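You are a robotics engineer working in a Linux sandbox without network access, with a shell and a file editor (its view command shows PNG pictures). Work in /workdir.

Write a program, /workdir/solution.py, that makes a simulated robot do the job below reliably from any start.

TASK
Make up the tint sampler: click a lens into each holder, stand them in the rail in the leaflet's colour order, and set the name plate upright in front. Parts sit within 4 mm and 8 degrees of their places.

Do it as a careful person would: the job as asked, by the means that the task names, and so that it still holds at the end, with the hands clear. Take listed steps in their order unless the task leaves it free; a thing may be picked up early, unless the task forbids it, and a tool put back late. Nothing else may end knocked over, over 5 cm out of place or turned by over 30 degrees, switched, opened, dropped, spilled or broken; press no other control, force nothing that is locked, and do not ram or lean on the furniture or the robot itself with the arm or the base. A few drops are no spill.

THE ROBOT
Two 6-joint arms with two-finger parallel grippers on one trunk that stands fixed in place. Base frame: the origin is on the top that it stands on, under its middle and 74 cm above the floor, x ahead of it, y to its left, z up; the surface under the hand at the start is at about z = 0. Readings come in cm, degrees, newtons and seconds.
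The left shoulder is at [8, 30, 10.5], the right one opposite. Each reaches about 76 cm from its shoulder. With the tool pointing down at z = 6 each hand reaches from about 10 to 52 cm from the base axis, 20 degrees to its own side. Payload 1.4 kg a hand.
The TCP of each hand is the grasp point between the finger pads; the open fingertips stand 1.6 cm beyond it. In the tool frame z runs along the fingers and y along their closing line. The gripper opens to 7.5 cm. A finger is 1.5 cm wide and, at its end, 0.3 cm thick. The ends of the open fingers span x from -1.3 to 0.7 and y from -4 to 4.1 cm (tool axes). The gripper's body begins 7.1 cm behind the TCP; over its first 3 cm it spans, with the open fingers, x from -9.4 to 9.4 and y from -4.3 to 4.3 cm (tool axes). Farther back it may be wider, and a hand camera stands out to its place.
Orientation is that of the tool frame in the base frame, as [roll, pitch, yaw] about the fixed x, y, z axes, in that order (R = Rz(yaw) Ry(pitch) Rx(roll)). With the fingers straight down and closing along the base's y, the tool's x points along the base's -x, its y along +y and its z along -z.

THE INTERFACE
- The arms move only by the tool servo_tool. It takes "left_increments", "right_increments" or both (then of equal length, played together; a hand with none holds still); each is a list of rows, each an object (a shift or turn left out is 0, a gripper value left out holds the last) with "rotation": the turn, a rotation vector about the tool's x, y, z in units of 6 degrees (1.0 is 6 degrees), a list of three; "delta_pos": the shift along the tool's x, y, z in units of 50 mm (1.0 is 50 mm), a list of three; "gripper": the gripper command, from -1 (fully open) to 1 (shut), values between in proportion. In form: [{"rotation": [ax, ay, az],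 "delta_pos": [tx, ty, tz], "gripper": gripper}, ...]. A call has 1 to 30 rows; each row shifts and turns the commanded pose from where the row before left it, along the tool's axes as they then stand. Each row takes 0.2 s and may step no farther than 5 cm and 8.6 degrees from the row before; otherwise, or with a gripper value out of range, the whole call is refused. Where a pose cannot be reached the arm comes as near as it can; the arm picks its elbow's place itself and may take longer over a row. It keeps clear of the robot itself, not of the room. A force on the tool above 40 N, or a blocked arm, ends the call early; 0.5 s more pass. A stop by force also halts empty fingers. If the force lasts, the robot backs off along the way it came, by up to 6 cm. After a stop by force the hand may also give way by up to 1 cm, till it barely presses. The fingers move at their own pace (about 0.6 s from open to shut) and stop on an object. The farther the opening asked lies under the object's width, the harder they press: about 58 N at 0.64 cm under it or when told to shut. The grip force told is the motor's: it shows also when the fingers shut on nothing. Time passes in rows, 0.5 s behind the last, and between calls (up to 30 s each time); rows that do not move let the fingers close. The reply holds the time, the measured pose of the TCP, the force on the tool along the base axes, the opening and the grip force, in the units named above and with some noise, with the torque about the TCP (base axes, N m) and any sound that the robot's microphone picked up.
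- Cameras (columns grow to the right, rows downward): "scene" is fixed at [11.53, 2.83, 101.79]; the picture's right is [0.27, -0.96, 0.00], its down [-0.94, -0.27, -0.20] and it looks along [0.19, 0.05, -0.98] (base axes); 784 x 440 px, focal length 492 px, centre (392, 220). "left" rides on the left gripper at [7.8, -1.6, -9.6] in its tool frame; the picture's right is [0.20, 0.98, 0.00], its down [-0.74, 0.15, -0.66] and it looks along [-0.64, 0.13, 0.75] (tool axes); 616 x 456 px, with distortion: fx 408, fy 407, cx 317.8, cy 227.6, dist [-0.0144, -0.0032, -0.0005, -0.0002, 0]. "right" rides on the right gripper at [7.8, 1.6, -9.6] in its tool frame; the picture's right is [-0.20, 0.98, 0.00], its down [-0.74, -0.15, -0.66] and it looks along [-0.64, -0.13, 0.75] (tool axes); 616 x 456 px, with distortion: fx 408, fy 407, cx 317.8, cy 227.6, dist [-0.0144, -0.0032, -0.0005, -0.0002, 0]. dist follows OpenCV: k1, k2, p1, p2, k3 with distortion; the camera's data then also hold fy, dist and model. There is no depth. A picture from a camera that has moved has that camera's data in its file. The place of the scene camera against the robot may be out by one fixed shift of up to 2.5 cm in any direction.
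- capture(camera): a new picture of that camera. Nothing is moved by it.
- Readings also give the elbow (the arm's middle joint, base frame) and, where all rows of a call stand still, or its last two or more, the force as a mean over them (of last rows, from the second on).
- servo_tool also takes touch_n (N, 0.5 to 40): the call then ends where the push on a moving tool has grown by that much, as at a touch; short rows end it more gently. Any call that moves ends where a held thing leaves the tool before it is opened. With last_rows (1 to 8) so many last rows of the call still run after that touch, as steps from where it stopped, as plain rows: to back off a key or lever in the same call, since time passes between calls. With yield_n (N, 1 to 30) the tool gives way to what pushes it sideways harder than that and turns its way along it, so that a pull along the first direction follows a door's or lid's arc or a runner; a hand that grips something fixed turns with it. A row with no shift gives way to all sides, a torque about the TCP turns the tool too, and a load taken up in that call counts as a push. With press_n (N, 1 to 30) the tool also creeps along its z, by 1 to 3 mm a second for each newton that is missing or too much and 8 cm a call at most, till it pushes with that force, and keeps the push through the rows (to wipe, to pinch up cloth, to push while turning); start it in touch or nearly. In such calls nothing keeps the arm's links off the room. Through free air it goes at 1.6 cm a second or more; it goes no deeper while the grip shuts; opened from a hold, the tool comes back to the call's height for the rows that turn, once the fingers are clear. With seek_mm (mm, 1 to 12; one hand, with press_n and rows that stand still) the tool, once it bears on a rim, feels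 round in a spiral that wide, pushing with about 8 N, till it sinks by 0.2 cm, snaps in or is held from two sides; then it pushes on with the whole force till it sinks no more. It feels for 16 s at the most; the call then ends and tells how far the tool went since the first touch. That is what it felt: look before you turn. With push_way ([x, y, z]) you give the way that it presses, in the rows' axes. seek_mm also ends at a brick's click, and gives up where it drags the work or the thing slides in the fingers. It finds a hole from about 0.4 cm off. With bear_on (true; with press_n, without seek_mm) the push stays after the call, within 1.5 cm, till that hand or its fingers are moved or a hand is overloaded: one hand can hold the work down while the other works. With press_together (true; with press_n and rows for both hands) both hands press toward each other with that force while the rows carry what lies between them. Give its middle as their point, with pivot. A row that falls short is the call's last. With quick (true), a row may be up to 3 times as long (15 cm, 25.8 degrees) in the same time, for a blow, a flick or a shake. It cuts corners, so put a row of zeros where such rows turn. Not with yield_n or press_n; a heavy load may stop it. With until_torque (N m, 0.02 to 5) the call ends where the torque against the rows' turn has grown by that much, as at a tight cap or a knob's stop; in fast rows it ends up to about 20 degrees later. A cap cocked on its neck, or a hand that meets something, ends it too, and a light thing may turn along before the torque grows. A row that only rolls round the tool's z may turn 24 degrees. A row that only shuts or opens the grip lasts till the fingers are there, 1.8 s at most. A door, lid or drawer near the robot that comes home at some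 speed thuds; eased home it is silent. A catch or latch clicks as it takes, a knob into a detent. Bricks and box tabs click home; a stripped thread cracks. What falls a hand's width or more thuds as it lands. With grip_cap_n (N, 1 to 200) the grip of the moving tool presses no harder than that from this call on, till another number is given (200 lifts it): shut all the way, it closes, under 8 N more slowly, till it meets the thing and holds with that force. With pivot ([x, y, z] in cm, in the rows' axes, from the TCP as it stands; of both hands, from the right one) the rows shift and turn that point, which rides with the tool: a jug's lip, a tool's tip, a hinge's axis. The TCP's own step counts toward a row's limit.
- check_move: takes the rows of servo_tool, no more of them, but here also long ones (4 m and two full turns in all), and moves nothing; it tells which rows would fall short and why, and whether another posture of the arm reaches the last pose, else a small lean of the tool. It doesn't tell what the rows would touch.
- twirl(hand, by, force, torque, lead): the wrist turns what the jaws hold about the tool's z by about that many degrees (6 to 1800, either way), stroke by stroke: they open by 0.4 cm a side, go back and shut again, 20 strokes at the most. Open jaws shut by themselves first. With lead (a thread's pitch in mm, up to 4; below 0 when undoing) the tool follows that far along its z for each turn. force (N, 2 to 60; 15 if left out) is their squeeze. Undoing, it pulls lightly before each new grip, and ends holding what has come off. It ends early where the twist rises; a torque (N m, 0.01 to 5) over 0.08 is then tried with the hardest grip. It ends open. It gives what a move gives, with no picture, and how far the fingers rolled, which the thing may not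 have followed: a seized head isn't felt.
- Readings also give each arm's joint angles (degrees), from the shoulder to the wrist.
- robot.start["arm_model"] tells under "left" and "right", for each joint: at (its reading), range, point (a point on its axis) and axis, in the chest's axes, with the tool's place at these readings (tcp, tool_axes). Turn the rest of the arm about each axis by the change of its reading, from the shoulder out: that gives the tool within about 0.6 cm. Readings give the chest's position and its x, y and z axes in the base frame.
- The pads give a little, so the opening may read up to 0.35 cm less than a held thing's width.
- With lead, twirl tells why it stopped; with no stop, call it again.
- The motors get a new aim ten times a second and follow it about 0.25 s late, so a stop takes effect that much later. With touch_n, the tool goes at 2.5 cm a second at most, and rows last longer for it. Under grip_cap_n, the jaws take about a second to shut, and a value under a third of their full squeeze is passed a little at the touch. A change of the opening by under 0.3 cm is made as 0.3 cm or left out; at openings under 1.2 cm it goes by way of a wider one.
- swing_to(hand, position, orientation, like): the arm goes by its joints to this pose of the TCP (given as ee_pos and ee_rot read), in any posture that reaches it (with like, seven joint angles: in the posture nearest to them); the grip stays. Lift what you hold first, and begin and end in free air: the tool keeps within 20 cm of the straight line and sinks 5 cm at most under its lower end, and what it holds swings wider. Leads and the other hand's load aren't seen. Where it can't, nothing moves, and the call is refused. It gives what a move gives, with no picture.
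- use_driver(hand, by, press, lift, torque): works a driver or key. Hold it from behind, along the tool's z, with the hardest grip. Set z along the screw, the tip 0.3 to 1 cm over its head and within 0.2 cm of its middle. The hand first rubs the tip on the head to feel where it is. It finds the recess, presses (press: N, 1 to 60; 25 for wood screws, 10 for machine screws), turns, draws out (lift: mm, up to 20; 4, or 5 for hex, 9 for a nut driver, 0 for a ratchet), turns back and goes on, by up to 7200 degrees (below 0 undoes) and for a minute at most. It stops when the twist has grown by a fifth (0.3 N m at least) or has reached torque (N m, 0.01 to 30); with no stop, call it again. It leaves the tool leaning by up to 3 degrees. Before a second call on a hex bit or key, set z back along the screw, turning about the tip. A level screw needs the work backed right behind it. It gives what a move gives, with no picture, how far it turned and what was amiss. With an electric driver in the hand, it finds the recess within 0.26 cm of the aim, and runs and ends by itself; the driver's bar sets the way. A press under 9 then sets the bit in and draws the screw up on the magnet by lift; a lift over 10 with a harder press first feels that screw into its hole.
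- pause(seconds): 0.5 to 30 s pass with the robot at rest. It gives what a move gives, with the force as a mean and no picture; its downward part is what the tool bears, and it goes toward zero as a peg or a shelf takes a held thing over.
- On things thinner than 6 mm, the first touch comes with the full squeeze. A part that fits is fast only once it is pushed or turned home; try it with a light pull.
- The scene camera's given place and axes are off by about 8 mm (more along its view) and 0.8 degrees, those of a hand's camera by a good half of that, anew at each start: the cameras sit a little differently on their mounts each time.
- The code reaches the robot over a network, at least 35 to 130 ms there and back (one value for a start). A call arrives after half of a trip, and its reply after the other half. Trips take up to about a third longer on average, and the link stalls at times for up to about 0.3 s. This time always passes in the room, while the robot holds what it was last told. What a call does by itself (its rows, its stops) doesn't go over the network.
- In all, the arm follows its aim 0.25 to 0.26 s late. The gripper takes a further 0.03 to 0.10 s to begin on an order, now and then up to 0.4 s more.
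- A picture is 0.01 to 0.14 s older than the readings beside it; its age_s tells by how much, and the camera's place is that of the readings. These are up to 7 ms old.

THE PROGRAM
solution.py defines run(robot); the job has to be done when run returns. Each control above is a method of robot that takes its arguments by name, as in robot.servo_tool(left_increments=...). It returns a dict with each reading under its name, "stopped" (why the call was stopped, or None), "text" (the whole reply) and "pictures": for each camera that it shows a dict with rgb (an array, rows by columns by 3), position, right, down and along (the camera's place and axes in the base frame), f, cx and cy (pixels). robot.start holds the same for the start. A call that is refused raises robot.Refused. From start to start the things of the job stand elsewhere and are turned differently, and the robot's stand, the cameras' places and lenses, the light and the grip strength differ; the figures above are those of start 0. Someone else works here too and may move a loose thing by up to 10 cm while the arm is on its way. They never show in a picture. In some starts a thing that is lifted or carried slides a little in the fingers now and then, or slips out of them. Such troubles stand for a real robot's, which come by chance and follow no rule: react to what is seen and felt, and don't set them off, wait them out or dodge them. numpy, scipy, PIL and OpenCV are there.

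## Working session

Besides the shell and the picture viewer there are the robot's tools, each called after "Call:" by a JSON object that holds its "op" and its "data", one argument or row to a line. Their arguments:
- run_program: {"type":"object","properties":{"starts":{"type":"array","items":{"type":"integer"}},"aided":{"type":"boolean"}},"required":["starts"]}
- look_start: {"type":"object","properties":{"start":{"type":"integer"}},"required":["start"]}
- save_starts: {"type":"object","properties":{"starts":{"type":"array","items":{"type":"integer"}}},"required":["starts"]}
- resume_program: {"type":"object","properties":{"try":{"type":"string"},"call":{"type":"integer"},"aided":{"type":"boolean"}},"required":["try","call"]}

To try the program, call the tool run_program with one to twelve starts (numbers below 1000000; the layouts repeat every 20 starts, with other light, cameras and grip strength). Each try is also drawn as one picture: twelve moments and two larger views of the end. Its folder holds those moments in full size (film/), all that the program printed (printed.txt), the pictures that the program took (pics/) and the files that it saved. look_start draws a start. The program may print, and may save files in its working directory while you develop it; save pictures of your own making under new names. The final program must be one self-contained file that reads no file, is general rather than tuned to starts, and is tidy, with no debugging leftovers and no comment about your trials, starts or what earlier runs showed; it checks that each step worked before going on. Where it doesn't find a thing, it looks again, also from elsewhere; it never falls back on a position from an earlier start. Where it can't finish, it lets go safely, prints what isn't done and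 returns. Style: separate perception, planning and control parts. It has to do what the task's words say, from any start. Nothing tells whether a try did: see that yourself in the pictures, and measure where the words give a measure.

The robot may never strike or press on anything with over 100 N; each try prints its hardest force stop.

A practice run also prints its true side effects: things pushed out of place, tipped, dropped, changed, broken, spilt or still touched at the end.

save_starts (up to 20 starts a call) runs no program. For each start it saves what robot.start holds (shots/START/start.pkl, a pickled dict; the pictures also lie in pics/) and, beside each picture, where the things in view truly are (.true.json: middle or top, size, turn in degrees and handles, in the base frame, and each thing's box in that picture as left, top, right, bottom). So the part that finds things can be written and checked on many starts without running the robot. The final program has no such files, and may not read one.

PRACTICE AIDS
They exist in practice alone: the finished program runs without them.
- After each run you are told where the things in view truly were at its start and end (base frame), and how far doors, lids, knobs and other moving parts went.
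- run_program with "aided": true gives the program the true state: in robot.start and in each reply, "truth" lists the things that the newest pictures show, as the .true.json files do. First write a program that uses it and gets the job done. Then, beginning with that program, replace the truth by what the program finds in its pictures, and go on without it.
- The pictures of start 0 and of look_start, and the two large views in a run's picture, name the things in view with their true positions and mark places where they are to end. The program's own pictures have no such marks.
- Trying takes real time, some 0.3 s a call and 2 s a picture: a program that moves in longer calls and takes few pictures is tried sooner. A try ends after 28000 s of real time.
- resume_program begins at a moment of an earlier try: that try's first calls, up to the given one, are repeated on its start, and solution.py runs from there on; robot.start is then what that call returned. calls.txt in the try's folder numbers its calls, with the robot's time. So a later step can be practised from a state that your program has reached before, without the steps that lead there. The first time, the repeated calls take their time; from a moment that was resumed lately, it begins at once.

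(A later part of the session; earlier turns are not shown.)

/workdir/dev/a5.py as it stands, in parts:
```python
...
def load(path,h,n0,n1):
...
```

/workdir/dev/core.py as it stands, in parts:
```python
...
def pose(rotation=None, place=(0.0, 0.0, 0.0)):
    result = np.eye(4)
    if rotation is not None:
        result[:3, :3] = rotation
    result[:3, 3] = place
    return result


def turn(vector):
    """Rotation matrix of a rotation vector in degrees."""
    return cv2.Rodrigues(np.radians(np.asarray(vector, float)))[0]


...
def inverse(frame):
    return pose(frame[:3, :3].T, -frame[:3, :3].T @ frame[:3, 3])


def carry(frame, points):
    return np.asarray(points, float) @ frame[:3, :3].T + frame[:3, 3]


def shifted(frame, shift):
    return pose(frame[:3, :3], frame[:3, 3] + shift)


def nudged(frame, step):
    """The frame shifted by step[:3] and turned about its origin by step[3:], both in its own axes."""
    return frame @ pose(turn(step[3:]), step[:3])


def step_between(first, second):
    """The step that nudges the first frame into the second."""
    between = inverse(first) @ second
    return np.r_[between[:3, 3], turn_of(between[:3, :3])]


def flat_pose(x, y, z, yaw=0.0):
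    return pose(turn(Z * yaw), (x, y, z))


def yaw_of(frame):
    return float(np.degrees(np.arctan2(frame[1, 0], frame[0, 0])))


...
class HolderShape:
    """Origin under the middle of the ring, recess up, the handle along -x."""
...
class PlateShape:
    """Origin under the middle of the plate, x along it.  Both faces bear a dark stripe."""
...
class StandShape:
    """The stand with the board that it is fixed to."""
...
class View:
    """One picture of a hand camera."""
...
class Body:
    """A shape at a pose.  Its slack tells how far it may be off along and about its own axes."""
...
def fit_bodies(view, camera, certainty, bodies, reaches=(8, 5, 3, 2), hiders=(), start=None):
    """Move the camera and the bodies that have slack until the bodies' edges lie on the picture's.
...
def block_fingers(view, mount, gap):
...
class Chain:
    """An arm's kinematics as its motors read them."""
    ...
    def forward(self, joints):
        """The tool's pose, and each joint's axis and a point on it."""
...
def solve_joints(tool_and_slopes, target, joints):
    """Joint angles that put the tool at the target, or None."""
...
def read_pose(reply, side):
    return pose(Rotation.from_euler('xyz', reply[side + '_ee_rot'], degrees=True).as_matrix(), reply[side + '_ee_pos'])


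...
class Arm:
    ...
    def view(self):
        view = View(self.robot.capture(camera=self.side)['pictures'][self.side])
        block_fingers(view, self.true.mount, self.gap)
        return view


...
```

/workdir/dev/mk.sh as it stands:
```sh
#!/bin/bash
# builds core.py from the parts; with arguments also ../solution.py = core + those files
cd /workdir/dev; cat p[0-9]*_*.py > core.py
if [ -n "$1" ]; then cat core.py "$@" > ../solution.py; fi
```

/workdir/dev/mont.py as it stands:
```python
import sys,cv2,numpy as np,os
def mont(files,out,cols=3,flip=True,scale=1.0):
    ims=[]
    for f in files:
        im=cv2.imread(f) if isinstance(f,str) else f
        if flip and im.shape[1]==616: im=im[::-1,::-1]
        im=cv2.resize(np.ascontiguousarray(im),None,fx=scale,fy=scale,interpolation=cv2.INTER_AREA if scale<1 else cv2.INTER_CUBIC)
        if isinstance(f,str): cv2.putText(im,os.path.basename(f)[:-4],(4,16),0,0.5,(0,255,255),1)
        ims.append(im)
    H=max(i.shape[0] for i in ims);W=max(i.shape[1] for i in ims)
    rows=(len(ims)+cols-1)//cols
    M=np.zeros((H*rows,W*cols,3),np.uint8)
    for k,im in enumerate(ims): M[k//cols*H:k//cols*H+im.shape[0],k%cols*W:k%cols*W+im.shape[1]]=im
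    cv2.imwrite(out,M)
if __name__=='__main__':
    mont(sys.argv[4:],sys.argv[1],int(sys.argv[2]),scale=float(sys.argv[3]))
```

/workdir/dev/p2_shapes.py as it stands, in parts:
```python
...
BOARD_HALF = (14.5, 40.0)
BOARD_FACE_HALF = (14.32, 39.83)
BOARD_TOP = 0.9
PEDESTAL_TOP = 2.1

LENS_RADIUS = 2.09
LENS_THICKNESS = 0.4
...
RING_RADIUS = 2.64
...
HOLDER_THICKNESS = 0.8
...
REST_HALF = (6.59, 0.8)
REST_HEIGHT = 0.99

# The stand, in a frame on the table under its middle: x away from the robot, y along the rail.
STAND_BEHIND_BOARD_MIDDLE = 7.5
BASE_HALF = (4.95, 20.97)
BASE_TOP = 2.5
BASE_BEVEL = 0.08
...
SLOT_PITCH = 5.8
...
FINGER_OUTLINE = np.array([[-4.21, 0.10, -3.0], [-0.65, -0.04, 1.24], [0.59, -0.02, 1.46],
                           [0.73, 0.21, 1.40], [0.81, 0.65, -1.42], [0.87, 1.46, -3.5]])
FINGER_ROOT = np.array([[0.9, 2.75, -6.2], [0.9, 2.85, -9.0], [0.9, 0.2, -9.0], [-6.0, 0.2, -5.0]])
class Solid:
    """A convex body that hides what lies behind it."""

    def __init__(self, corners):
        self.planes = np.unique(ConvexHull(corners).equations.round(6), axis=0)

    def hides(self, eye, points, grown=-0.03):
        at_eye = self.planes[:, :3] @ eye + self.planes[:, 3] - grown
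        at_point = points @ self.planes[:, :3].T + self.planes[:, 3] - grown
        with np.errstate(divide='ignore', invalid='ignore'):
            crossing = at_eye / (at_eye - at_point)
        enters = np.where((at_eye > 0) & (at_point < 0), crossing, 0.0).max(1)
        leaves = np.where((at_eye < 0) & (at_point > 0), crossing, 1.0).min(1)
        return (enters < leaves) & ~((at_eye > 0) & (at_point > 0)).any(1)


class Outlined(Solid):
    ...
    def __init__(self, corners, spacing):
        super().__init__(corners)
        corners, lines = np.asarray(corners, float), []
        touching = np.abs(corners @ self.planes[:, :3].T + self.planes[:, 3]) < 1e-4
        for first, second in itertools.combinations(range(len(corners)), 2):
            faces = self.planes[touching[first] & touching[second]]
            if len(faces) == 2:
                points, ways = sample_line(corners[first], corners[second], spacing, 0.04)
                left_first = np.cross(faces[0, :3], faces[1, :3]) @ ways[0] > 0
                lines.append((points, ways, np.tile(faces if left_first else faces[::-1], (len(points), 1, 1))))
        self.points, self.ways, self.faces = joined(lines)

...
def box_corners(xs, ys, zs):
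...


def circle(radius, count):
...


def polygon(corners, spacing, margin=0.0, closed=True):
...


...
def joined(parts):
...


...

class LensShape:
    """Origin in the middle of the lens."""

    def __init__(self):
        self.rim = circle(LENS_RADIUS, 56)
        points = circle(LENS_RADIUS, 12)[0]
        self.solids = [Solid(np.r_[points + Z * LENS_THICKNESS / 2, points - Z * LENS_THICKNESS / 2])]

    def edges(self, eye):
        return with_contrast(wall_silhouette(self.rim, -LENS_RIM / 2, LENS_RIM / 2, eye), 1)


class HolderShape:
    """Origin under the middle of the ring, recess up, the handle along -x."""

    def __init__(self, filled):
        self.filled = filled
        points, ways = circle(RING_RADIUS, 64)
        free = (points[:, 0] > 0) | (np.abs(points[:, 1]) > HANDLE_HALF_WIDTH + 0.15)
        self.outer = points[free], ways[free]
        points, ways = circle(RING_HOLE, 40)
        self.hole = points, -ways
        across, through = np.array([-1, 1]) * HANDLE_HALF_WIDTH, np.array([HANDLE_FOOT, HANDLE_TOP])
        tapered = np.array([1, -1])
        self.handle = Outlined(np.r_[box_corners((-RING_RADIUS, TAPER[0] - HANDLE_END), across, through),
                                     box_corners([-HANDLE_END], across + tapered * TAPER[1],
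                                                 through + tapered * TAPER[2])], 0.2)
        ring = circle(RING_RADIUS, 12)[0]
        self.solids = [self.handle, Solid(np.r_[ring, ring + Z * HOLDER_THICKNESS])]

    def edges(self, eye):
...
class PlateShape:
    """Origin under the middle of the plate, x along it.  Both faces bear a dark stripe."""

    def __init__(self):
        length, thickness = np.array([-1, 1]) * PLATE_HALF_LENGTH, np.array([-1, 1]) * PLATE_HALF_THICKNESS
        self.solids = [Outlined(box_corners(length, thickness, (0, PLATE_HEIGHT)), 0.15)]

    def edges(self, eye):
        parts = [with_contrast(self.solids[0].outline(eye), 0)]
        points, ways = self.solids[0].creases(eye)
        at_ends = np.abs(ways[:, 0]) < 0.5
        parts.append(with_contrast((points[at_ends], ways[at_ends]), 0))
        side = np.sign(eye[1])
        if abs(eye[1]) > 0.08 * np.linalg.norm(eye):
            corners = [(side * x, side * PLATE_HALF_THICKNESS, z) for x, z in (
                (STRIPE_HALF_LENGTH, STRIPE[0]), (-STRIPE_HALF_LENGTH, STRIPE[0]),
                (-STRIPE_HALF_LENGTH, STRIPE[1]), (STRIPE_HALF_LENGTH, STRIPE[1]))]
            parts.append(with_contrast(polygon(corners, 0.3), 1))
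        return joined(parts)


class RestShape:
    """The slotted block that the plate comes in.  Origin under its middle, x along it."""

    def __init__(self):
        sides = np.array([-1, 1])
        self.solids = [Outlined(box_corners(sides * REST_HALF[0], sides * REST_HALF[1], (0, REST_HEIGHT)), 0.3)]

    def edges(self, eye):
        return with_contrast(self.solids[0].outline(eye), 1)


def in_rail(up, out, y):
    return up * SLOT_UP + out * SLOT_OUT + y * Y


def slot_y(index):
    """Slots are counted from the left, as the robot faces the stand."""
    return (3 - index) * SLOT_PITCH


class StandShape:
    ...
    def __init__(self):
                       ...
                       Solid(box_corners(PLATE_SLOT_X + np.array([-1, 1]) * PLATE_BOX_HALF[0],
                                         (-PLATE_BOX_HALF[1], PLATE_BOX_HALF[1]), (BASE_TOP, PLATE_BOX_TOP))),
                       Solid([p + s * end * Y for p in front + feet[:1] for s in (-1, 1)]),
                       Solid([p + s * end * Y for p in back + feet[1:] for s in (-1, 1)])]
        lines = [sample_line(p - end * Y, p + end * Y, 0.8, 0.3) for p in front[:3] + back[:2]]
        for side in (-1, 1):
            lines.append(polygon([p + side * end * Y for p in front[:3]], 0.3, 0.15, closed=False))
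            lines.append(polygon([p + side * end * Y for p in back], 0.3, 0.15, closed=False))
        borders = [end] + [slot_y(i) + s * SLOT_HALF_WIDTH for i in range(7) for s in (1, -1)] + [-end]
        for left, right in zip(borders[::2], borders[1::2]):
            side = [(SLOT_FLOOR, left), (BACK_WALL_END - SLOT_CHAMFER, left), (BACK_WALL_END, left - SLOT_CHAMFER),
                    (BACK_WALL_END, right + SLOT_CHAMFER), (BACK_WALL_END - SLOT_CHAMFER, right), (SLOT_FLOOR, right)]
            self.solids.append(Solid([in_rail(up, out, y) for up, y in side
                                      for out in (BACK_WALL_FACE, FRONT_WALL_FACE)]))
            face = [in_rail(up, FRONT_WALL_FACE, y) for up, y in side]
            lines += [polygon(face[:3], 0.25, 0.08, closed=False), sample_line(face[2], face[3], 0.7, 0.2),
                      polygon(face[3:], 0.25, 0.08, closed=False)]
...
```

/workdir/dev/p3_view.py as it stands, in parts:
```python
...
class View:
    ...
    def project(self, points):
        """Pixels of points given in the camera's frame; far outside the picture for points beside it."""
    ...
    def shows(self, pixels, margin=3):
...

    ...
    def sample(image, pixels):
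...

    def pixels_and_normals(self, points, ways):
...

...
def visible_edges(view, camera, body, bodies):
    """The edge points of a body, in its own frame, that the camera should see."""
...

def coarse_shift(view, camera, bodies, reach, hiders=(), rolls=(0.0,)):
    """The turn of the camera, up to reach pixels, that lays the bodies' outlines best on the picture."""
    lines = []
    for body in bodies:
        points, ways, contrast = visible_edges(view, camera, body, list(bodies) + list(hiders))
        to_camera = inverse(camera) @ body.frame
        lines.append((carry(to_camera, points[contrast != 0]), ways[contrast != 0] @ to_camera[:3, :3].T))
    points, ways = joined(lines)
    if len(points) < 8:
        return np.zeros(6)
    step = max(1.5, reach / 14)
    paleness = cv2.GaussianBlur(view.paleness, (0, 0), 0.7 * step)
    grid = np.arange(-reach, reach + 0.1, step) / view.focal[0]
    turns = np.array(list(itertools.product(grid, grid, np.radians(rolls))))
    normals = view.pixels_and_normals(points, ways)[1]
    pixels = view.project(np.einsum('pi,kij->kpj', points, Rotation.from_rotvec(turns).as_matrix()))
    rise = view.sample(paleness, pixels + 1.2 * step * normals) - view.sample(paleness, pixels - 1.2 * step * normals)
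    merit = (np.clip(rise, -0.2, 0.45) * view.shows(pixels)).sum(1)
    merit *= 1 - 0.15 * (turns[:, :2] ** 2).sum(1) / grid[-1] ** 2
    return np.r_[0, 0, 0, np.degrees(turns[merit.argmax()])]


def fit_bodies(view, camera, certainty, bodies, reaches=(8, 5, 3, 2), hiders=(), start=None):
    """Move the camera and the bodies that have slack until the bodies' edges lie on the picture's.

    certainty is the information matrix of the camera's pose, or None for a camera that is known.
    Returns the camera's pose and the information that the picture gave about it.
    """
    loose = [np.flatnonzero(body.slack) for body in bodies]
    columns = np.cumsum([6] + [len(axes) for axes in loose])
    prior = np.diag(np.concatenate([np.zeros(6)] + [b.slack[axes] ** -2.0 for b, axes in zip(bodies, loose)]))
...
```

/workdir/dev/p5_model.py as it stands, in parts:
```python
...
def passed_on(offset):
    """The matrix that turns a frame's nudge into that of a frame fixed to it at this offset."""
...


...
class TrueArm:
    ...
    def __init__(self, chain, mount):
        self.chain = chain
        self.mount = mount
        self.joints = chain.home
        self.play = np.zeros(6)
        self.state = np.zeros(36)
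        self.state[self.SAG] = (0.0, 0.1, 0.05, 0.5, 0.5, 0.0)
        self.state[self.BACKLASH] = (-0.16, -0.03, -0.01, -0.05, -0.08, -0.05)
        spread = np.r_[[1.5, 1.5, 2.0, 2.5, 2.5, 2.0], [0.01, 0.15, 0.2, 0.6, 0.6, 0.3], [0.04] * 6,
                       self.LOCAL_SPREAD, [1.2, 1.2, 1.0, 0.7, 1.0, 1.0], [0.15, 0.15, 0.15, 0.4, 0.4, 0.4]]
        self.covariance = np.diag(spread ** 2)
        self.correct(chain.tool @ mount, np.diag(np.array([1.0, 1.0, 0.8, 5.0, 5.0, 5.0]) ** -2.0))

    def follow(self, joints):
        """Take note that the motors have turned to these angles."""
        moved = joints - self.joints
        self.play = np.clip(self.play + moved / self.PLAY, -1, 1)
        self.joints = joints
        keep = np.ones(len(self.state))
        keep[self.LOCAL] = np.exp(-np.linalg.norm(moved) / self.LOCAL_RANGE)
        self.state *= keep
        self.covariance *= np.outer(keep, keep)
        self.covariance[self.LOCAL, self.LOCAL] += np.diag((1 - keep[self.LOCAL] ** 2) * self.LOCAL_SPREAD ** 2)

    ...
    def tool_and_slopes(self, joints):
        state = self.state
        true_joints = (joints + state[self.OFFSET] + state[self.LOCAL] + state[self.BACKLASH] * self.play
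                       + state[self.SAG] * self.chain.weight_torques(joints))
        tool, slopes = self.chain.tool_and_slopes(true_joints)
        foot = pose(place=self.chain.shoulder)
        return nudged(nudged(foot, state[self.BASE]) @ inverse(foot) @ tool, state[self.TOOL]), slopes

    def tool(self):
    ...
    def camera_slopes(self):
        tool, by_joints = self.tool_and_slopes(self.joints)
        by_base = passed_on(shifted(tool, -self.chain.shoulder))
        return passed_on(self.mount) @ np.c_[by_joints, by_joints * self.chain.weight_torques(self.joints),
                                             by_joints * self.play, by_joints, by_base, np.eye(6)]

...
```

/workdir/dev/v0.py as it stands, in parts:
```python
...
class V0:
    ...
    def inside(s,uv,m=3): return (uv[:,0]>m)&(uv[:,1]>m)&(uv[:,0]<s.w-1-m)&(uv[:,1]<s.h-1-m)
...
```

```bash
cd /workdir/dev && python3 - <<'E'
s=open('p2_shapes.py').read()
s=s.replace('''BOARD_TOP = 0.9
PEDESTAL_TOP = 2.1
''','''BOARD_TOP = 0.9
PEDESTAL_TOP = 2.1
PEDESTAL_RADIUS = 1.3
''')
s=s.replace('''REST_HEIGHT = 0.99

# The stand, in a frame on the table under its middle: x away from the robot, y along the rail.
''','''REST_HEIGHT = 0.99

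# The stand.  All places are given in its frame, which lies on the table under its middle,
# x away from the robot and y along the rail.
SLOTS = 7
''')
s=s.replace('''    def hides(self, eye, points, grown=-0.03):''','''    def distance(self, points):
        """How far the nearest of the points keeps off, at the least; negative inside."""
        return (points @ self.planes[:, :3].T + self.planes[:, 3]).max(1).min()

    def hides(self, eye, points, grown=-0.03):''')
s=s.replace('''    def __init__(self, corners):
        self.planes = np.unique(ConvexHull(corners).equations.round(6), axis=0)
''','''    def __init__(self, corners):
        self.corners = np.asarray(corners, float)
        self.planes = np.unique(ConvexHull(corners).equations.round(6), axis=0)
''')
s=s.replace('''        corners, lines = np.asarray(corners, float), []
''','''        corners, lines = self.corners, []
''')
s=s.replace('''class LensShape:
    """Origin in the middle of the lens."""

    def __init__(self):
        self.rim = circle(LENS_RADIUS, 56)
        points = circle(LENS_RADIUS, 12)[0]
        self.solids = [Solid(np.r_[points + Z * LENS_THICKNESS / 2, points - Z * LENS_THICKNESS / 2])]
''','''def disc(radius, low, high):
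    points = circle(radius, 16)[0]
    return Solid(np.r_[points + Z * low, points + Z * high])


def beside_line(xs, inner, outer, z):
    """Pairs of points to both sides of a stretch of the x axis."""
    return np.array([[(x, side * inner, z), (x, side * outer, z)] for x in xs for side in (1, -1)])


def around_circle(inner, outer, z):
    radial = circle(1.0, 16)[0]
    return np.stack([inner * radial, outer * radial], 1) + Z * z


# A loose thing's shape has solids, edges, and probes: pairs of points, the first on a dark or tinted
# part of it and the second on the pale board beside it.  Its yaws are those to try when searching.

class LensShape:
    """Origin in the middle of the lens."""

    probes = around_circle(1.7, 2.6, 0.0)
    yaws = (0,)

    def __init__(self):
        self.rim = circle(LENS_RADIUS, 56)
        self.solids = [disc(LENS_RADIUS, -LENS_THICKNESS / 2, LENS_THICKNESS / 2)]
''')
s=s.replace('''the handle along -x."""

''','''the handle along -x."""

    probes = np.r_[around_circle(2.3, 3.5, 0.4), beside_line(np.linspace(-7.4, -3.8, 6), 0.0, 1.5, 0.4)]
    yaws = range(0, 360, 6)

''')
s=s.replace('''        ring = circle(RING_RADIUS, 12)[0]
        self.solids = [self.handle, Solid(np.r_[ring, ring + Z * HOLDER_THICKNESS])]
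''','''        self.solids = [self.handle, disc(RING_RADIUS, 0.0, HOLDER_THICKNESS)]
''')
s=s.replace('''Both faces bear a dark stripe."""

''','''Both faces bear lettering and a dark stripe."""

    probes = beside_line(np.linspace(-5.5, 5.5, 12), 0.3, 2.6, 1.7)
    yaws = range(-90, 90, 4)

''')
a=s.index('class RestShape'); b=s.index('def in_rail')
s=s[:a]+'''class PropShape:
    """Something fixed that is only in the way: a lens's pedestal, or the block that the plate comes in."""

    def __init__(self, solid):
        self.solids = [solid]


'''+s[b:]
s=s.replace("return (3 - index) * SLOT_PITCH","return ((SLOTS - 1) / 2 - index) * SLOT_PITCH").replace("for i in range(7) for s in (1, -1)]","for i in range(SLOTS) for s in (1, -1)]")
s+='''

def hand_points(gap):
    """Points on the fingers and on the underside of the gripper's body, in the tool frame."""
    outer_edge = [(-0.65, 0.25, 1.24), (-4.2, 1.3, -3.0)]
    finger = np.r_[polygon(np.r_[FINGER_ROOT[3:], FINGER_OUTLINE, FINGER_ROOT[:1]], 0.6, closed=False)[0],
                   polygon(outer_edge, 0.6, closed=False)[0], FINGER_OUTLINE[1:4], outer_edge[:1]] + Y * gap / 2
    body = box_corners(np.linspace(-9.4, 9.4, 11), np.linspace(-4.3, 4.3, 5), [-7.1])
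    return np.r_[finger, finger * [1, -1, 1], body]
'''
open('p2_shapes.py','w').write(s)

s=open('p3_view.py').read()
a=s.index('def coarse_shift'); b=s.index('def fit_bodies')
s=s[:a]+'''def outline_merits(view, points, ways, contrast, moved, blur):
    """How well an outline, given in the camera's frame, lies on the picture in each of its moved places."""
    paleness = cv2.GaussianBlur(view.paleness, (0, 0), 0.7 * blur)
    across = 1.2 * blur * view.pixels_and_normals(points, ways)[1]
    pixels = view.project(moved)
    rise = view.sample(paleness, pixels + across) - view.sample(paleness, pixels - across)
    return (np.clip(np.where(contrast != 0, rise, np.abs(rise) / 2), -0.2, 0.45) * view.shows(pixels)).sum(1)


def coarse_shift(view, camera, bodies, reach, hiders=(), rolls=(0.0,)):
    """The turn of the camera, up to reach pixels, that lays the bodies' outlines best on the picture."""
    lines = []
    for body in bodies:
        points, ways, contrast = visible_edges(view, camera, body, list(bodies) + list(hiders))
        to_camera = inverse(camera) @ body.frame
        known = contrast != 0
        lines.append((carry(to_camera, points[known]), ways[known] @ to_camera[:3, :3].T, contrast[known]))
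    points, ways, contrast = joined(lines)
    if len(points) < 8:
        return np.zeros(6)
    step = max(1.5, reach / 14)
    grid = np.arange(-reach, reach + 0.1, step) / view.focal[0]
    turns = np.array(list(itertools.product(grid, grid, np.radians(rolls))))
    moved = np.einsum('pi,kij->kpj', points, Rotation.from_rotvec(turns).as_matrix())
    merit = outline_merits(view, points, ways, contrast, moved, step)
    merit *= 1 - 0.15 * (turns[:, :2] ** 2).sum(1) / grid[-1] ** 2
    return np.r_[0, 0, 0, np.degrees(turns[merit.argmax()])]


def coarse_nudge(view, camera, body, reach, hiders=()):
    """The nudge of a body, up to reach along and about its axes, that lays its outline best on the picture."""
    points, ways, contrast = visible_edges(view, camera, body, hiders)
    if len(points) < 8:
        return np.zeros(6)
    steps = np.array(list(itertools.product(*[np.linspace(-r, r, 13 if r else 1) for r in reach])))
    to_camera = inverse(camera) @ body.frame
    rotations = Rotation.from_rotvec(steps[:, 3:], degrees=True).as_matrix()
    moved = carry(to_camera, np.einsum('kij,pj->kpi', rotations, points) + steps[:, None, :3])
    merit = outline_merits(view, carry(to_camera, points), ways @ to_camera[:3, :3].T, contrast, moved, 2.0)
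    return steps[merit.argmax()]


'''+s[b:]
open('p3_view.py','w').write(s)

s=open('p5_model.py').read()
s=s.replace('''        self.joints = chain.home
        self.play = np.zeros(6)
''','''        self.joints = chain.home
        self.foot = pose(place=chain.shoulder)
        self.play = np.zeros(6)
''')
s=s.replace('''        foot = pose(place=self.chain.shoulder)
        return nudged(nudged(foot, state[self.BASE]) @ inverse(foot) @ tool, state[self.TOOL]), slopes
''','''        on_foot = shifted(tool, -self.chain.shoulder)
        return nudged(nudged(self.foot, state[self.BASE]) @ on_foot, state[self.TOOL]), slopes
''')
s=s.replace("by_base = passed_on(shifted(tool, -self.chain.shoulder))","by_base = passed_on(inverse(self.foot) @ tool)")
s=s.replace('''    def follow(self, joints):
        """Take note''','''    def refer_to(self, frame):
        """From now on give all poses in this frame, whose place is known only roughly."""
        self.foot = inverse(frame) @ self.foot
        self.covariance[self.BASE, self.BASE] += np.diag([2.0, 2.0, 0.0, 0.0, 0.0, 3.0]) ** 2

    def follow(self, joints):
        """Take note''')
open('p5_model.py','w').write(s)
E
cat > p4_find.py <<'E'


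# ======================================================================================
# Perception: finding things
# ======================================================================================

CHART_CELL = 0.2
CHART_AREA = ((-34.0, 12.0), (-50.0, 50.0))


class Sighting:
    """A picture, and the true pose of the camera that took it."""

    def __init__(self, view, camera):
        self.view, self.camera = view, camera

    def read(self, image, points):
        """An image's values where these points are seen; NaN where they are not."""
        pixels = self.view.project(carry(inverse(self.camera), points))
        values = self.view.sample(image, pixels)
        values[~self.view.shows(pixels)] = np.nan
        return values


def level_grid(xs, ys, z):
    return np.stack(np.meshgrid(xs, ys, [z], indexing='ij'), -1)[:, :, 0]


def rough_stand_pose(sighting):
    """Where a pale board with a wooden stand on it, on a wooden table, matches the picture best."""
    grid = level_grid(np.arange(0.0, 75.0), np.arange(-75.0, 75.0), BOARD_TOP + 0.5)
    colour = sighting.read(cv2.GaussianBlur(sighting.view.smooth, (0, 0), 3), grid) + 5
    neutral = np.nan_to_num(np.clip((colour[..., 2] / colour[..., 0] - 0.68) / 0.15, -1, 1))
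    offsets = level_grid(np.arange(-45.0, 46.0), np.arange(-55.0, 56.0), 0.0)
    best = (-np.inf, None)
    for yaw in range(-24, 25, 3):
        x, y = np.moveaxis(offsets @ turn(Z * yaw), -1, 0)[:2]
        off_board = np.maximum(np.abs(x + STAND_BEHIND_BOARD_MIDDLE) - BOARD_HALF[0], np.abs(y) - BOARD_HALF[1])
        on_stand = (x > -BASE_HALF[0]) & (np.abs(y) < BASE_HALF[1])
        expected = np.where((off_board > 0) | on_stand, -1.0, 1.0) * (off_board < 5)
        merit = cv2.filter2D(neutral, -1, expected, borderType=cv2.BORDER_CONSTANT)
        row, column = np.unravel_index(merit.argmax(), merit.shape)
        best = max(best, (merit.max(), flat_pose(*grid[row, column, :2], 0.0, yaw)), key=lambda option: option[0])
    return best[1]


def likely_poses(sighting, shape, z, count):
    """The level poses at this height where the shape's probes show the most contrast, best first."""
    xs, ys = (np.arange(low, high, CHART_CELL) for low, high in CHART_AREA)
    grid = level_grid(xs, ys, z + shape.probes[0, 0, 2])
    chart = sighting.read(cv2.GaussianBlur(sighting.view.paleness, (0, 0), 1.5), grid)
    seen = np.isfinite(chart)
    if not seen.any():
        return []
    part = np.ix_(seen.any(1), seen.any(0))
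    grid, chart = grid[part], chart[part]
    rim = int(np.abs(shape.probes).max() / CHART_CELL) + 8
    padded = np.pad(chart, rim, constant_values=np.nan)
    merit, best_yaw = np.zeros(chart.shape), np.zeros(chart.shape)
    for yaw in shape.yaws:
        total = np.zeros(chart.shape, np.float32)
        for pair in np.round(shape.probes @ turn(Z * yaw).T / CHART_CELL).astype(int) + rim:
            dark, pale = (padded[i:i + chart.shape[0], j:j + chart.shape[1]] for i, j, _ in pair)
            rise = np.clip(pale - dark, -0.5, 0.5)
            np.add(total, rise, out=total, where=np.isfinite(rise))
        best_yaw[total > merit] = yaw
        merit = np.maximum(merit, total)
    merit = cv2.GaussianBlur(merit, (0, 0), 1.0) / len(shape.probes)
    peaks = np.argwhere((merit == ndimage.maximum_filter(merit, 15)) & (merit > 0.12))
    peaks = sorted(map(tuple, peaks), key=lambda peak: -merit[peak])[:count]
    return [flat_pose(*grid[peak][:2], z, best_yaw[peak]) for peak in peaks]
E
python3 - <<'E'
import pickle,sys
sys.path.insert(0,'/workdir/dev')
print(open('/workdir/dev/d1.py').read())
E
```

```text
import core as S
from core import *
import pickle,re,dbg,sys
from mont import mont
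np.set_printoptions(precision=2,suppress=True,linewidth=200)
def tool_pose(r,h): return pose(Rotation.from_euler('xyz',r[h+'_ee_rot'],degrees=True).as_matrix(),r[h+'_ee_pos'])
HY=[25.1,17,8.3,0,-8.3,-17,-25.1]; HA=[3,-4,2,0,-3,4,-2]
def world(cx,c,off=2.715):
    B=[Body(StandShape(),flat_pose(cx+7.5,c,0))]
    hs=HolderShape(False); ls=LensShape()
    for y,a in zip(HY,HA): B.append(Body(hs,flat_pose(cx-7.3,c+y,BOARD_TOP,a)@flat_pose(off,0,0)))
    for x,y in [(10,34.5),(10,27),(2.5,27),(2.5,34.5),(10,-27),(2.5,-27),(2.5,-34.5)]: B.append(Body(ls,flat_pose(cx+x,c+y,2.3)))
    return B
if __name__=='__main__':
  out=[];ims=[]
  for s,cx in ((13,36),(15,31)):
    st,log=pickle.load(open(f'../runs/006_start{s}/log.pkl','rb'))
    for h in ('right','left'):
        L=[r for r in log if r['hand']==h]
        M0=inverse(tool_pose(st,h))@stated_camera_pose(st['pictures'][h])
        M=fit_mount([(L[-1]['pictures'][h],7.5),(L[-2]['pictures'][h],0),(L[3]['pictures'][h],7.5)],M0)
        print(s,h,'mount',step_between(M0,M))
        for i,r in enumerate(L[:-5]):
            v=View(r['pictures'][h]); block_fingers(v,M,7.5)
            T=stated_camera_pose(r['pictures'][h])@inverse(M0); C=T@M; B=world(cx,-3)
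            C1=nudged(C,coarse_shift(v,C,B,60,rolls=(-4,-2,0,2,4)))
            C2,info=fit_bodies(v,C,np.diag(np.array([1,1,1,4,4,4.])**-2),B,(14,12,9,6,4,3,2),start=C1)
            sup=sum(b.seen*b.support for b in B)/sum(b.seen for b in B)
            out.append(dict(s=s,h=h,i=i,cx=cx,T=T,M=M,C=C2,info=info,pic=r['pictures'][h],sup=sup,cmd=r['cmd']))
            if i in(2,9,36) and s==15: ims.append(dbg.overlay(S,v,C2,B,scale=1.0))
        print([round(float(o['sup']),2) for o in out[-37:]])
  pickle.dump(out,open('d1.pkl','wb')); mont(ims,'z.png',3,flip=False)
```

```bash
cd /workdir/dev && ./mk.sh && cat > k6.py <<'E'
exec(open('core.py').read()); exec(open('x0.py').read())
import pickle
for run in ('009_start0','011_start0','008_start3'):
    st,log=pickle.load(open(f'../runs/{run}/log.pkl','rb')); ch=Chain(st,'right'); cmd=read_pose(st,'right'); A=[];T=[]
    for n,k,r in log:
        if n!='servo_tool' or 'right_increments' not in k: continue
        for row in k['right_increments']: cmd=nudged(cmd,np.r_[np.array(row.get('delta_pos',[0,0,0]))*5,np.array(row.get('rotation',[0,0,0]))*6])
        if r['stopped'] or 'out of reach' in r['text']: cmd=read_pose(r,'right'); continue
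        q0=np.array(r['right_joint angles'])[ch.moving]; q=solve_joints(ch.tool_and_slopes,read_pose(r,'right'),q0); aim=solve_joints(ch.tool_and_slopes,cmd,q0)
        if q is None or aim is None: continue
        tool,axes,pts=ch.forward(q); F=np.array(r['right_force']); M=np.array(r['right_moment'])
        tau=(axes*(np.cross((tool[:3,3]-pts)/100,F)+M)).sum(1); A.append(aim-q); T.append(-tau)
    A=np.array(A);T=np.array(T); print(run,len(A))
    for j in range(6):
        p=np.polyfit(A[:,j],T[:,j],1); print(j,'Nm/deg',p.round(3),'res',np.std(T[:,j]-np.polyval(p,A[:,j])).round(3),'range',A[:,j].min().round(1),A[:,j].max().round(1),T[:,j].min().round(2),T[:,j].max().round(2))
    if run[:3]=='009':
        i=np.argsort(-np.abs(T[:,2]))[:8]; print(np.c_[A[i],T[i]])
E
python3 k6.py; grep -n "press" ../runs/009_start0/printed.txt | head -30
```

```text
009_start0 136
0 Nm/deg [0.45 0.1 ] res 0.268 range -0.5 0.6 -0.46 1.13
1 Nm/deg [1.33 0.12] res 1.043 range -1.7 6.6 -0.76 9.22
2 Nm/deg [1.23 0.32] res 0.561 range -1.7 4.3 -1.42 6.01
3 Nm/deg [ 0.07 -0.06] res 0.348 range -9.1 1.1 -1.18 0.72
4 Nm/deg [0.16 0.01] res 0.12 range -0.7 0.8 -0.22 0.44
5 Nm/deg [0.06 0.  ] res 0.038 range -0.8 1.1 -0.11 0.13
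[[ 0.11  6.27  4.05 -8.36  0.73  0.08  0.49  8.89  6.01 -1.04  0.38 -0.01]
 [ 0.08  6.63  4.26 -9.11  0.82  0.16  0.72  9.04  5.98 -1.18  0.3   0.02]
 [-0.19  5.46  4.25 -8.87  0.54  0.48 -0.17  7.72  5.91 -1.03  0.42 -0.03]
 [-0.11  5.07  3.76 -7.8   0.49  0.56  0.27  7.3   5.67 -0.86  0.08  0.08]
 [ 0.4   5.84  4.08 -7.83  0.7  -0.14  0.82  9.22  5.52 -0.78  0.44 -0.08]
 [-0.02  5.25  3.44 -6.55  0.41 -0.03  0.56  7.68  5.46 -0.68  0.28 -0.03]
 [-0.17  4.6   3.33 -5.88  0.22 -0.18  0.4   7.28  5.4  -0.43  0.33 -0.05]
 [-0.11  4.48  3.59 -6.82  0.54  0.56  0.28  6.69  5.36 -0.61  0.08  0.05]]
011_start0 117
0 Nm/deg [ 0.25 -0.03] res 0.261 range -0.6 1.4 -0.83 0.97
1 Nm/deg [-0.05 -0.03] res 0.518 range -2.1 4.1 -1.19 2.91
2 Nm/deg [0.53 0.26] res 0.607 range -6.6 1.4 -1.78 2.11
3 Nm/deg [-0.07  0.08] res 0.54 range -1.3 3.5 -1.56 1.13
4 Nm/deg [ 0.07 -0.  ] res 0.114 range -1.5 1.3 -0.4 0.34
5 Nm/deg [ 0.03 -0.01] res 0.069 range -0.7 1.5 -0.23 0.19
008_start3 85
0 Nm/deg [0.11 0.02] res 0.162 range -0.6 0.6 -0.33 0.56
1 Nm/deg [-0.24 -0.11] res 0.155 range -1.8 1.2 -0.74 0.56
2 Nm/deg [0.91 0.08] res 0.256 range -1.4 1.2 -1.28 1.23
3 Nm/deg [-0.81  0.06] res 0.247 range -0.9 1.0 -0.86 0.82
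4 Nm/deg [-0.09 -0.01] res 0.101 range -0.9 0.8 -0.41 0.26
5 Nm/deg [0.12 0.01] res 0.045 range -1.0 0.9 -0.14 0.23
21:press 0 [ 31.17 -18.26   2.69] [-0.24  0.63  1.08]  None
22:press 1 [ 31.15 -18.27   2.35] [0.07 0.45 4.65]  None
23:press 2 [ 31.15 -18.27   2.32] [0.68 0.27 8.99]  None
24:press 3 [ 31.16 -18.26   2.3 ] [ 1.32  0.59 12.6 ]  None
25:press 4 [ 31.16 -18.26   2.27] [ 1.25  0.57 16.18]  None
26:press 5 [ 31.18 -18.26   2.22] [ 0.89  0.56 18.92]  None
27:press 6 [ 31.18 -18.26   2.18] [ 0.74  0.17 22.21]  None
28:press 7 [ 31.12 -18.28   2.1 ] [ 0.29 -0.38 25.38]  None
29:press 8 [ 30.99 -18.35   1.97] [ 0.33 -0.06 27.66]  None
30:press 9 [ 30.98 -18.34   1.89] [-0.24 -0.27 30.77]  None
31:pressed [([34.7, -19.4, 1.6], -81.0, 15)]
48:press 0 [31.35 -9.82  3.38] [0.31 0.44 5.05]  None
49:press 1 [31.35 -9.83  3.34] [1.33 0.36 8.5 ]  None
50:press 2 [31.35 -9.82  3.32] [ 1.48  0.34 12.67]  None
51:press 3 [31.35 -9.82  3.28] [ 1.73  0.31 15.04]  None
52:press 4 [31.37 -9.81  3.14] [ 2.    0.28 18.16]  None
53:press 5 [31.34 -9.81  3.07] [ 1.71 -0.15 20.32]  None
54:press 6 [31.34 -9.8   3.01] [ 1.55 -0.52 23.27]  None
55:press 7 [31.27 -9.81  2.93] [ 1.43 -0.9  25.05]  None
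56:press 8 [31.19 -9.84  2.84] [ 1.38 -1.57 26.6 ]  None
57:press 9 [31.14 -9.81  2.79] [ 0.92 -1.41 28.96]  None
58:press 10 [31.09 -9.82  2.63] [ 1.17 -1.83 30.98]  None
59:pressed [([31.4, -9.7, 1.6], -90.0, 0)]
76:press 0 [31.5  -1.31  3.03] [-0.11 -0.04  1.01]  None
77:press 1 [31.53 -1.28  2.53] [0.43 0.   1.45]  None
78:press 2 [31.49 -1.3   2.39] [1.49 0.6  6.55]  None
79:press 3 [31.5  -1.3   2.36] [2.32 1.49 9.68]  None
80:press 4 [31.49 -1.28  2.32] [ 1.89  0.9  11.3 ]  None
81:press 5 [31.47 -1.27  2.28] [ 2.15  1.02 13.77]  None
82:press 6 [31.45 -1.29  2.2 ] [ 2.67  0.63 16.1 ]  None
```

```bash
cd /workdir/dev && cat >> p4_find.py <<'E'


class Thing(Body):
    """A loose thing.  A kind of thing tells at which heights it may lie, and how the fingers hold it."""

    def __init__(self, frame):
        super().__init__(self.bare, frame, (0.1, 0.1, 0, 0, 0, 1.0))
        self.tint = None
        self.placed = False
        self.lost = False
        self.troubles = 0

    def share_in(self, sighting):
        """How much of the thing lies in the free part of a picture."""
        return np.isfinite(sighting.read(sighting.view.paleness, carry(self.frame, self.shape.probes[:, 0]))).mean()

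    def middle(self):
        return carry(self.frame, self.shape.probes[:, 0].mean(0))


class Lens(Thing):
    name, count, bare = 'lens', SLOTS, LensShape()
    heights = (PEDESTAL_TOP + LENS_THICKNESS / 2, BOARD_TOP + LENS_THICKNESS / 2)
    symmetries = range(0, 360, 15)
    held_gap, open_gap, release_gap = (3.6, 4.3), 6.0, 5.2


class Holder(Thing):
    name, count, bare = 'holder', SLOTS, HolderShape(False)
    heights = (BOARD_TOP,)
    symmetries = (0,)
    held_gap, open_gap, release_gap = (1.0, 1.55), 3.2, 2.6


class Plate(Thing):
    name, count, bare = 'name plate', 1, PlateShape()
    heights = (BOARD_TOP,)
    symmetries = (0, 180)
    held_gap, open_gap, release_gap = (0.09, 0.45), 3.0, 1.6


def things_in(sighting, kind, known):
    """The things of a kind that a picture shows clearly, other than the known bodies."""
    found = []
    for z in kind.heights:
        for frame in likely_poses(sighting, kind.bare, z, kind.count + 2):
            thing = kind(frame)
            if thing.share_in(sighting) < 0.8 or any(is_same_place(thing, other) for other in known):
                continue
            thing.frame = nudged(frame, coarse_nudge(sighting.view, sighting.camera, thing, (0.6, 0.6, 0, 0, 0, 6), known))
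            for reaches in ((6, 4, 3), (2,)):
                fit_bodies(sighting.view, sighting.camera, None, [thing], reaches, known)
            if thing.seen >= 25 and thing.support > 0.6:
                found.append(thing)
    distinct = []
    for thing in sorted(found, key=lambda thing: -thing.support):
        if not any(is_same_place(thing, other) for other in distinct):
            distinct.append(thing)
    return distinct


def is_same_place(thing, other):
    return type(thing) is type(other) and np.linalg.norm((thing.frame - other.frame)[:2, 3]) < 3.0


def fit_stand(view, camera, stand):
    """The camera's pose that fits the stand and the board best, from a rough one."""
    certainty = np.diag(np.array([2.0, 2.0, 1.5, 4.0, 4.0, 4.0]) ** -2.0)
    fits = []
    for shift in (np.zeros(3), X, -X, Y, -Y):
        start = shifted(camera, 1.5 * shift)
        start = nudged(start, coarse_shift(view, start, [stand], 60, rolls=(-4, -2, 0, 2, 4)))
        fitted, information = fit_bodies(view, camera, certainty, [stand], (20, 14, 12, 9, 6, 4, 3, 2), start=start)
        fits.append((stand.support, stand.seen, fitted, information))
    return max(fits, key=lambda fit: fit[0])
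E
./mk.sh; cat > t3.py <<'E'
import core as S
from core import *
import pickle,dbg,sys,time
from mont import mont
np.set_printoptions(precision=2,suppress=True,linewidth=200)
D=pickle.load(open('d1.pkl','rb')); stand=Body(StandShape(),np.eye(4))
for d in D:
    if d['i']>22 and d['i']!=36 or d['i']%3: continue
    v=View(d['pic']); block_fingers(v,d['M'],7.5); C=d['T']@d['M']; t=time.time()
    F=rough_stand_pose(Sighting(v,C)); W=flat_pose(d['cx']+7.5,-3,0)
    sup,seen,C2,info=fit_stand(v,inverse(F)@C,stand); t1=time.time()-t
    print(d['s'],d['h'],d['i'],d['T'][:3,3],'rough',step_between(W,F)[[0,1,5]],'sup',round(sup,2),seen,'err',step_between(inverse(W)@d['C'],C2),round(d['sup'],2),round(t1,1),end=' ')
    t=time.time(); s=Sighting(v,inverse(W)@d['C'])
    print([[ (tuple(x.frame[:3,3].round(1).tolist()),round(yaw_of(x.frame)),round(float(x.support),2)) for x in things_in(s,k,[stand])] for k in (Lens,Holder,Plate)],round(time.time()-t,1))
E
export OMP_NUM_THREADS=1 OPENBLAS_NUM_THREADS=1; python3 t3.py
```

```text
13 right 0 [ 31.35 -18.67   9.12] rough [ 2.5  1.  -6. ] sup 0.94 274 err [-0.06  0.01  0.02  0.02  0.17 -0.04] 0.89 0.6 [[((-5.0, -27.0, 2.3), -6, 1.0), ((2.5, -27.0, 2.3), -6, 1.0)], [((-12.1, -16.8, 0.9), -77, 0.61)], []] 1.1
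13 right 3 [ 26.01 -22.17  11.41] rough [ 1.5  1.  -6. ] sup 0.86 198 err [ 0.23  0.02  0.22 -0.02 -0.42  0.06] 0.9 0.5 [[((-5.0, -34.5, 2.3), 5, 1.0)], [((-12.1, -16.8, 0.9), 4, 0.97)], []] 1.1
13 right 6 [ 39.57 -32.66  10.81] rough [ 15.5 -42.   24. ] sup 0.27 314 err [ 44.59 -10.3  -26.1    3.04 -17.76  10.07] 0.93 0.5 [[((2.5, -27.0, 2.3), 1, 1.0), ((-5.0, -34.5, 2.3), 3, 1.0)], [], []] 1.1
13 right 9 [ 24.84 -23.68  12.96] rough [ 1.5 13.  -3. ] sup 0.62 263 err [-4.84 -7.21 -8.61 -0.21  1.18  0.53] 0.9 0.7 [[], [((-12.1, -8.4, 0.9), -3, 1.0), ((-12.1, 8.4, 0.9), 2, 1.0), ((-12.1, -0.0, 0.9), 0, 0.99), ((-12.1, -16.8, 0.9), 4, 0.99), ((-12.1, 16.8, 0.9), -3, 0.98), ((-12.1, 25.3, 0.9), 4, 0.98)], []] 1.2
13 right 12 [ 32.19 -10.94   9.65] rough [ 0.5  1.  -6. ] sup 0.92 223 err [-0.07 -0.02 -0.01 -0.05  0.17 -0.03] 0.94 0.4 [[((-5.0, -27.0, 2.3), -6, 1.0)], [((-12.1, -0.0, 0.9), 106, 0.65), ((-12.1, -8.4, 0.9), 77, 0.62)], []] 0.9
13 right 15 [ 26.31 -16.87  12.19] rough [ 0.5 -2.  -6. ] sup 0.94 171 err [ 0.06 -0.14  0.32 -0.4  -0.06  0.03] 0.93 0.4 [[((-5.0, -27.0, 2.3), 1, 1.0)], [((-12.1, -0.0, 0.9), 0, 0.99), ((-12.1, -25.2, 0.9), -2, 0.97), ((-12.1, -16.8, 0.9), 4, 0.89)], []] 1.2
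13 right 18 [ 30.85 -11.46  10.8 ] rough [ 0.5  1.  -6. ] sup 0.98 290 err [ 0.05 -0.08  0.02 -0.17 -0.09  0.01] 0.83 0.5 [[((-5.0, -27.0, 2.3), -6, 1.0), ((2.5, -27.0, 2.3), -6, 1.0), ((-12.5, -16.4, 2.3), 0, 0.75)], [], []] 1.0
13 right 21 [26.47 -5.04 11.37] rough [-0.5  2.  -6. ] sup 0.97 364 err [-0.1  -0.02 -0.04 -0.02  0.21 -0.03] 0.83 0.5 [[], [((-12.1, -0.0, 0.9), 0, 0.96), ((-12.1, -8.4, 0.9), -8, 0.81)], []] 0.9
13 right 36 [ 32.95 -15.31   7.19] rough [ 0.5 -2.  -6. ] sup 0.81 109 err [-0.   -0.1   0.03 -0.27  0.04  0.03] 0.86 0.3 [[((-5.0, -27.0, 2.3), -1, 1.0)], [((-12.1, -25.2, 0.9), -2, 1.0), ((-12.1, -16.8, 0.9), -103, 0.63)], []] 0.9
13 left 0 [39.47 20.45 11.  ] rough [ 10.5  25.  -24. ] sup 0.12 381 err [-33.52 -13.29 -12.07 -17.16  19.12 -17.26] 0.95 0.4 [[((2.5, 27.0, 2.3), -6, 1.0), ((-5.0, 34.5, 2.3), -6, 1.0), ((-5.0, 27.0, 2.3), -3, 1.0)], [], []] 0.8
13 left 3 [26.75 10.85  9.59] rough [  7.5 -11.   24. ] sup 0.36 232 err [ 21.67  -1.62  -5.48  -1.97 -18.45   5.78] 0.96 0.6 [[], [((-12.1, 0.0, 0.9), 0, 0.99), ((-12.1, -8.4, 0.9), -4, 0.98), ((-12.1, 8.4, 0.9), 2, 0.94), ((-12.1, -16.8, 0.9), -103, 0.61), ((-12.1, 16.8, 0.9), 77, 0.61)], []] 1.2
13 left 6 [26.58  5.87  9.44] rough [ 1.5 -4.   6. ] sup 0.83 198 err [ 1.59 -0.15 -0.03 -0.21 -0.23  0.04] 0.89 0.4 [[((2.5, 27.0, 2.3), 6, 1.0)], [((-12.1, 16.8, 0.9), -4, 0.99), ((-12.1, -0.0, 0.9), 0, 0.83), ((-12.1, 8.4, 0.9), -2, 0.72)], []] 0.9
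13 left 9 [26.3  -5.82 11.01] rough [ -0.5 -12.    9. ] sup 0.44 253 err [ 7.18 -9.54 -9.18 -8.33 -8.31  2.14] 0.93 0.6 [[((-5.0, -27.0, 2.3), 2, 1.0)], [((-12.1, -16.8, 0.9), 4, 1.0), ((-12.1, -8.4, 0.9), -3, 0.99), ((-12.1, -25.2, 0.9), -3, 0.99)], []] 1.3
13 left 12 [40.68 16.93 11.66] rough [1.5 0.  3. ] sup 0.87 277 err [ 0.02 -0.01  0.01 -0.02 -0.05  0.01] 0.88 0.6 [[((2.5, 27.0, 2.3), -2, 1.0)], [], []] 0.7
13 left 15 [29.1  24.19 11.64] rough [1.5 0.  3. ] sup 1.0 53 err [ 0.15 -0.04  0.15 -0.15 -0.22  0.02] 0.98 0.4 [[((2.5, 27.0, 2.3), -6, 1.0), ((2.5, 34.5, 2.3), -6, 1.0), ((-5.0, 27.0, 2.3), 1, 1.0), ((-5.0, 34.5, 2.3), 1, 1.0)], [((-12.1, 25.2, 0.9), -1, 0.79), ((-12.1, 16.8, 0.9), -76, 0.61)], []] 1.2
13 left 18 [33.33  2.04  9.44] rough [ 1.5 -6.   6. ] sup 0.45 397 err [ 7.54 -0.12 -1.64  0.98 -6.48 -1.23] 0.79 0.6 [[], [], []] 0.6
13 left 21 [36.38 24.8  10.3 ] rough [12.5 34.  24. ] sup 0.25 357 err [-19.3   -5.88 -14.54  -1.67 -22.74   5.75] 0.91 0.6 [[((-5.0, 34.5, 2.3), -6, 1.0), ((2.5, 27.0, 2.3), -6, 1.0), ((-5.0, 27.0, 2.3), 1, 0.98), ((2.5, 34.5, 2.3), 6, 0.86)], [], []] 0.9
13 left 36 [32.95  9.47  7.22] rough [-0.5  5.   3. ] sup 0.65 131 err [-4.33 -0.5  -0.57 -0.2   0.11 -0.08] 0.92 0.4 [[], [], []] 0.7
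15 right 0 [35.92 -1.34 13.18] rough [0.5 1.  3. ] sup 0.94 520 err [ 0.   -0.05 -0.02 -0.11 -0.    0.  ] 0.78 0.7 [[], [], [((-1.8, 7.6, 0.9), -90, 0.66)]] 0.5
15 right 3 [ 24.08 -26.97  10.16] rough [ 0.5  0.  -3. ] sup 0.88 129 err [-0.09  0.03 -0.02  0.05  0.18 -0.07] 0.96 0.4 [[((-5.0, -27.0, 2.3), 4, 1.0)], [((-12.1, -25.2, 0.9), -2, 0.99), ((-12.1, -16.8, 0.9), 4, 0.99)], []] 1.0
15 right 6 [ 34.01 -16.88  11.  ] rough [ 0.5 -1.  -3. ] sup 0.94 296 err [-0.03 -0.05  0.02 -0.12  0.09  0.01] 0.87 0.6 [[((-5.0, -27.0, 2.3), -6, 1.0), ((2.5, -27.0, 2.3), -5, 0.98)], [], [((-1.8, -14.3, 0.9), -90, 0.68)]] 0.7
15 right 9 [ 23.89 -28.41  10.09] rough [-0.5  2.   3. ] sup 0.92 379 err [-0.02 -0.09  0.05 -0.12 -0.01 -0.14] 0.95 0.7 [[((-5.0, -27.0, 2.3), -6, 1.0)], [((-12.1, -16.8, 0.9), 4, 1.0), ((-12.1, -8.4, 0.9), -3, 1.0), ((-12.1, 25.3, 0.9), 5, 1.0), ((-12.1, -25.2, 0.9), -2, 0.99), ((-12.1, -0.0, 0.9), 1, 0.99), ((-12.1, 8.3, 0.9), -1, 0.85), ((-12.1, 16.7, 0.9), 2, 0.61)], []] 1.3
15 right 12 [29.02 -3.91 13.06] rough [-0.5 -1.   0. ] sup 0.98 394 err [ 0.03 -0.06  0.01 -0.11 -0.05 -0.01] 0.93 0.7 [[((-12.2, -8.1, 2.3), 6, 0.7)], [((-12.1, -8.4, 0.9), 103, 0.63)], []] 0.7
15 right 15 [ 29.23 -36.84  11.94] rough [ 10.5 -33.   24. ] sup 0.16 353 err [ 39.08 -16.57 -13.46  -2.23 -13.91  20.05] 0.89 0.6 [[((-5.0, -34.5, 2.3), -6, 1.0)], [], []] 1.1
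15 right 18 [ 35.84 -21.66  11.96] rough [-0.5  0.   3. ] sup 0.95 242 err [-0.   -0.02  0.   -0.05  0.01 -0.01] 0.94 0.6 [[((-5.0, -27.0, 2.3), -6, 1.0)], [], []] 0.8
15 right 21 [ 23.53 -18.84  10.93] rough [ 0.5 -2.  -3. ] sup 0.99 166 err [ 0.1  -0.1   0.17 -0.31 -0.15  0.03] 0.97 0.4 [[((-5.0, -27.0, 2.3), -6, 1.0)], [((-12.1, -16.8, 0.9), 4, 0.99)], []] 1.0
15 right 36 [ 28.04 -15.43   6.96] rough [-0.5  0.   3. ] sup 0.84 102 err [ 0.01  0.04 -0.02  0.14  0.02 -0.02] 0.93 0.5 [[((-5.0, -27.0, 2.3), -2, 1.0)], [((-12.1, -16.8, 0.9), 72, 0.62)], []] 1.1
15 left 0 [32.23 14.9  10.07] rough [-0.5  1.   0. ] sup 0.93 386 err [-0.07 -0.04 -0.06 -0.15  0.17  0.09] 0.8 0.8 [[((2.5, 27.0, 2.3), -5, 1.0)], [], []] 0.8
15 left 3 [20.97 20.76 11.41] rough [-1.5  0.   0. ] sup 0.87 193 err [ 0.11 -0.27  0.35 -0.66 -0.17  0.12] 0.9 0.5 [[((-5.0, 34.5, 2.3), -6, 1.0)], [((-12.1, 25.2, 0.9), 3, 0.97), ((-12.1, 16.8, 0.9), -4, 0.96)], []] 1.5
15 left 6 [21.81  8.91  8.92] rough [-1.5 -5.  -6. ] sup 0.92 100 err [ 2.87 -0.75 -0.03 -0.16 -0.2   0.04] 0.87 0.5 [[], [((-12.1, 16.8, 0.9), -4, 0.98), ((-12.1, 8.4, 0.9), 2, 0.93)], []] 1.3
15 left 9 [35.71 16.78 11.45] rough [-1.5  0.  -3. ] sup 0.86 377 err [ 0.01  0.05 -0.03  0.1  -0.05 -0.11] 0.9 1.0 [[], [((-12.1, 8.4, 0.9), 103, 0.69), ((-12.1, -0.0, 0.9), -79, 0.62)], []] 0.7
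15 left 12 [27.41 12.39  9.76] rough [-0.5  0.   0. ] sup 0.94 219 err [-0.02 -0.02 -0.   -0.04  0.06  0.05] 0.9 0.6 [[], [((-12.1, 0.0, 0.9), 102, 0.77), ((-12.1, 8.4, 0.9), 103, 0.64)], []] 1.0
15 left 15 [30.74 -4.3  10.02] rough [35.5  2.  -9. ] sup 0.31 338 err [-10.23 -14.67 -31.59  -3.05   4.09  -0.48] 0.71 0.9 [[], [], []] 0.6
15 left 18 [24.32 23.55 11.  ] rough [-1.5  0.   0. ] sup 0.8 114 err [ 0.   -0.07  0.02 -0.15  0.01  0.02] 0.92 0.6 [[((2.5, 27.0, 2.3), 4, 1.0), ((-5.0, 27.0, 2.3), 6, 1.0)], [((-12.1, 16.8, 0.9), -103, 0.62)], []] 1.1
15 left 21 [24.1   5.85 10.99] rough [-0.5  0.  -3. ] sup 0.98 240 err [ 0.02 -0.06  0.03 -0.12 -0.03  0.01] 0.9 0.5 [[((2.5, 27.0, 2.3), -1, 1.0)], [((-12.1, 8.4, 0.9), -78, 0.62), ((-12.1, -0.0, 0.9), -104, 0.61)], []] 0.9
15 left 36 [28.13  9.42  6.99] rough [-0.5  4.  -3. ] sup 0.76 128 err [-1.42 -0.35 -0.25 -0.09 -0.01 -0.04] 0.92 0.4 [[], [], []] 0.7
```

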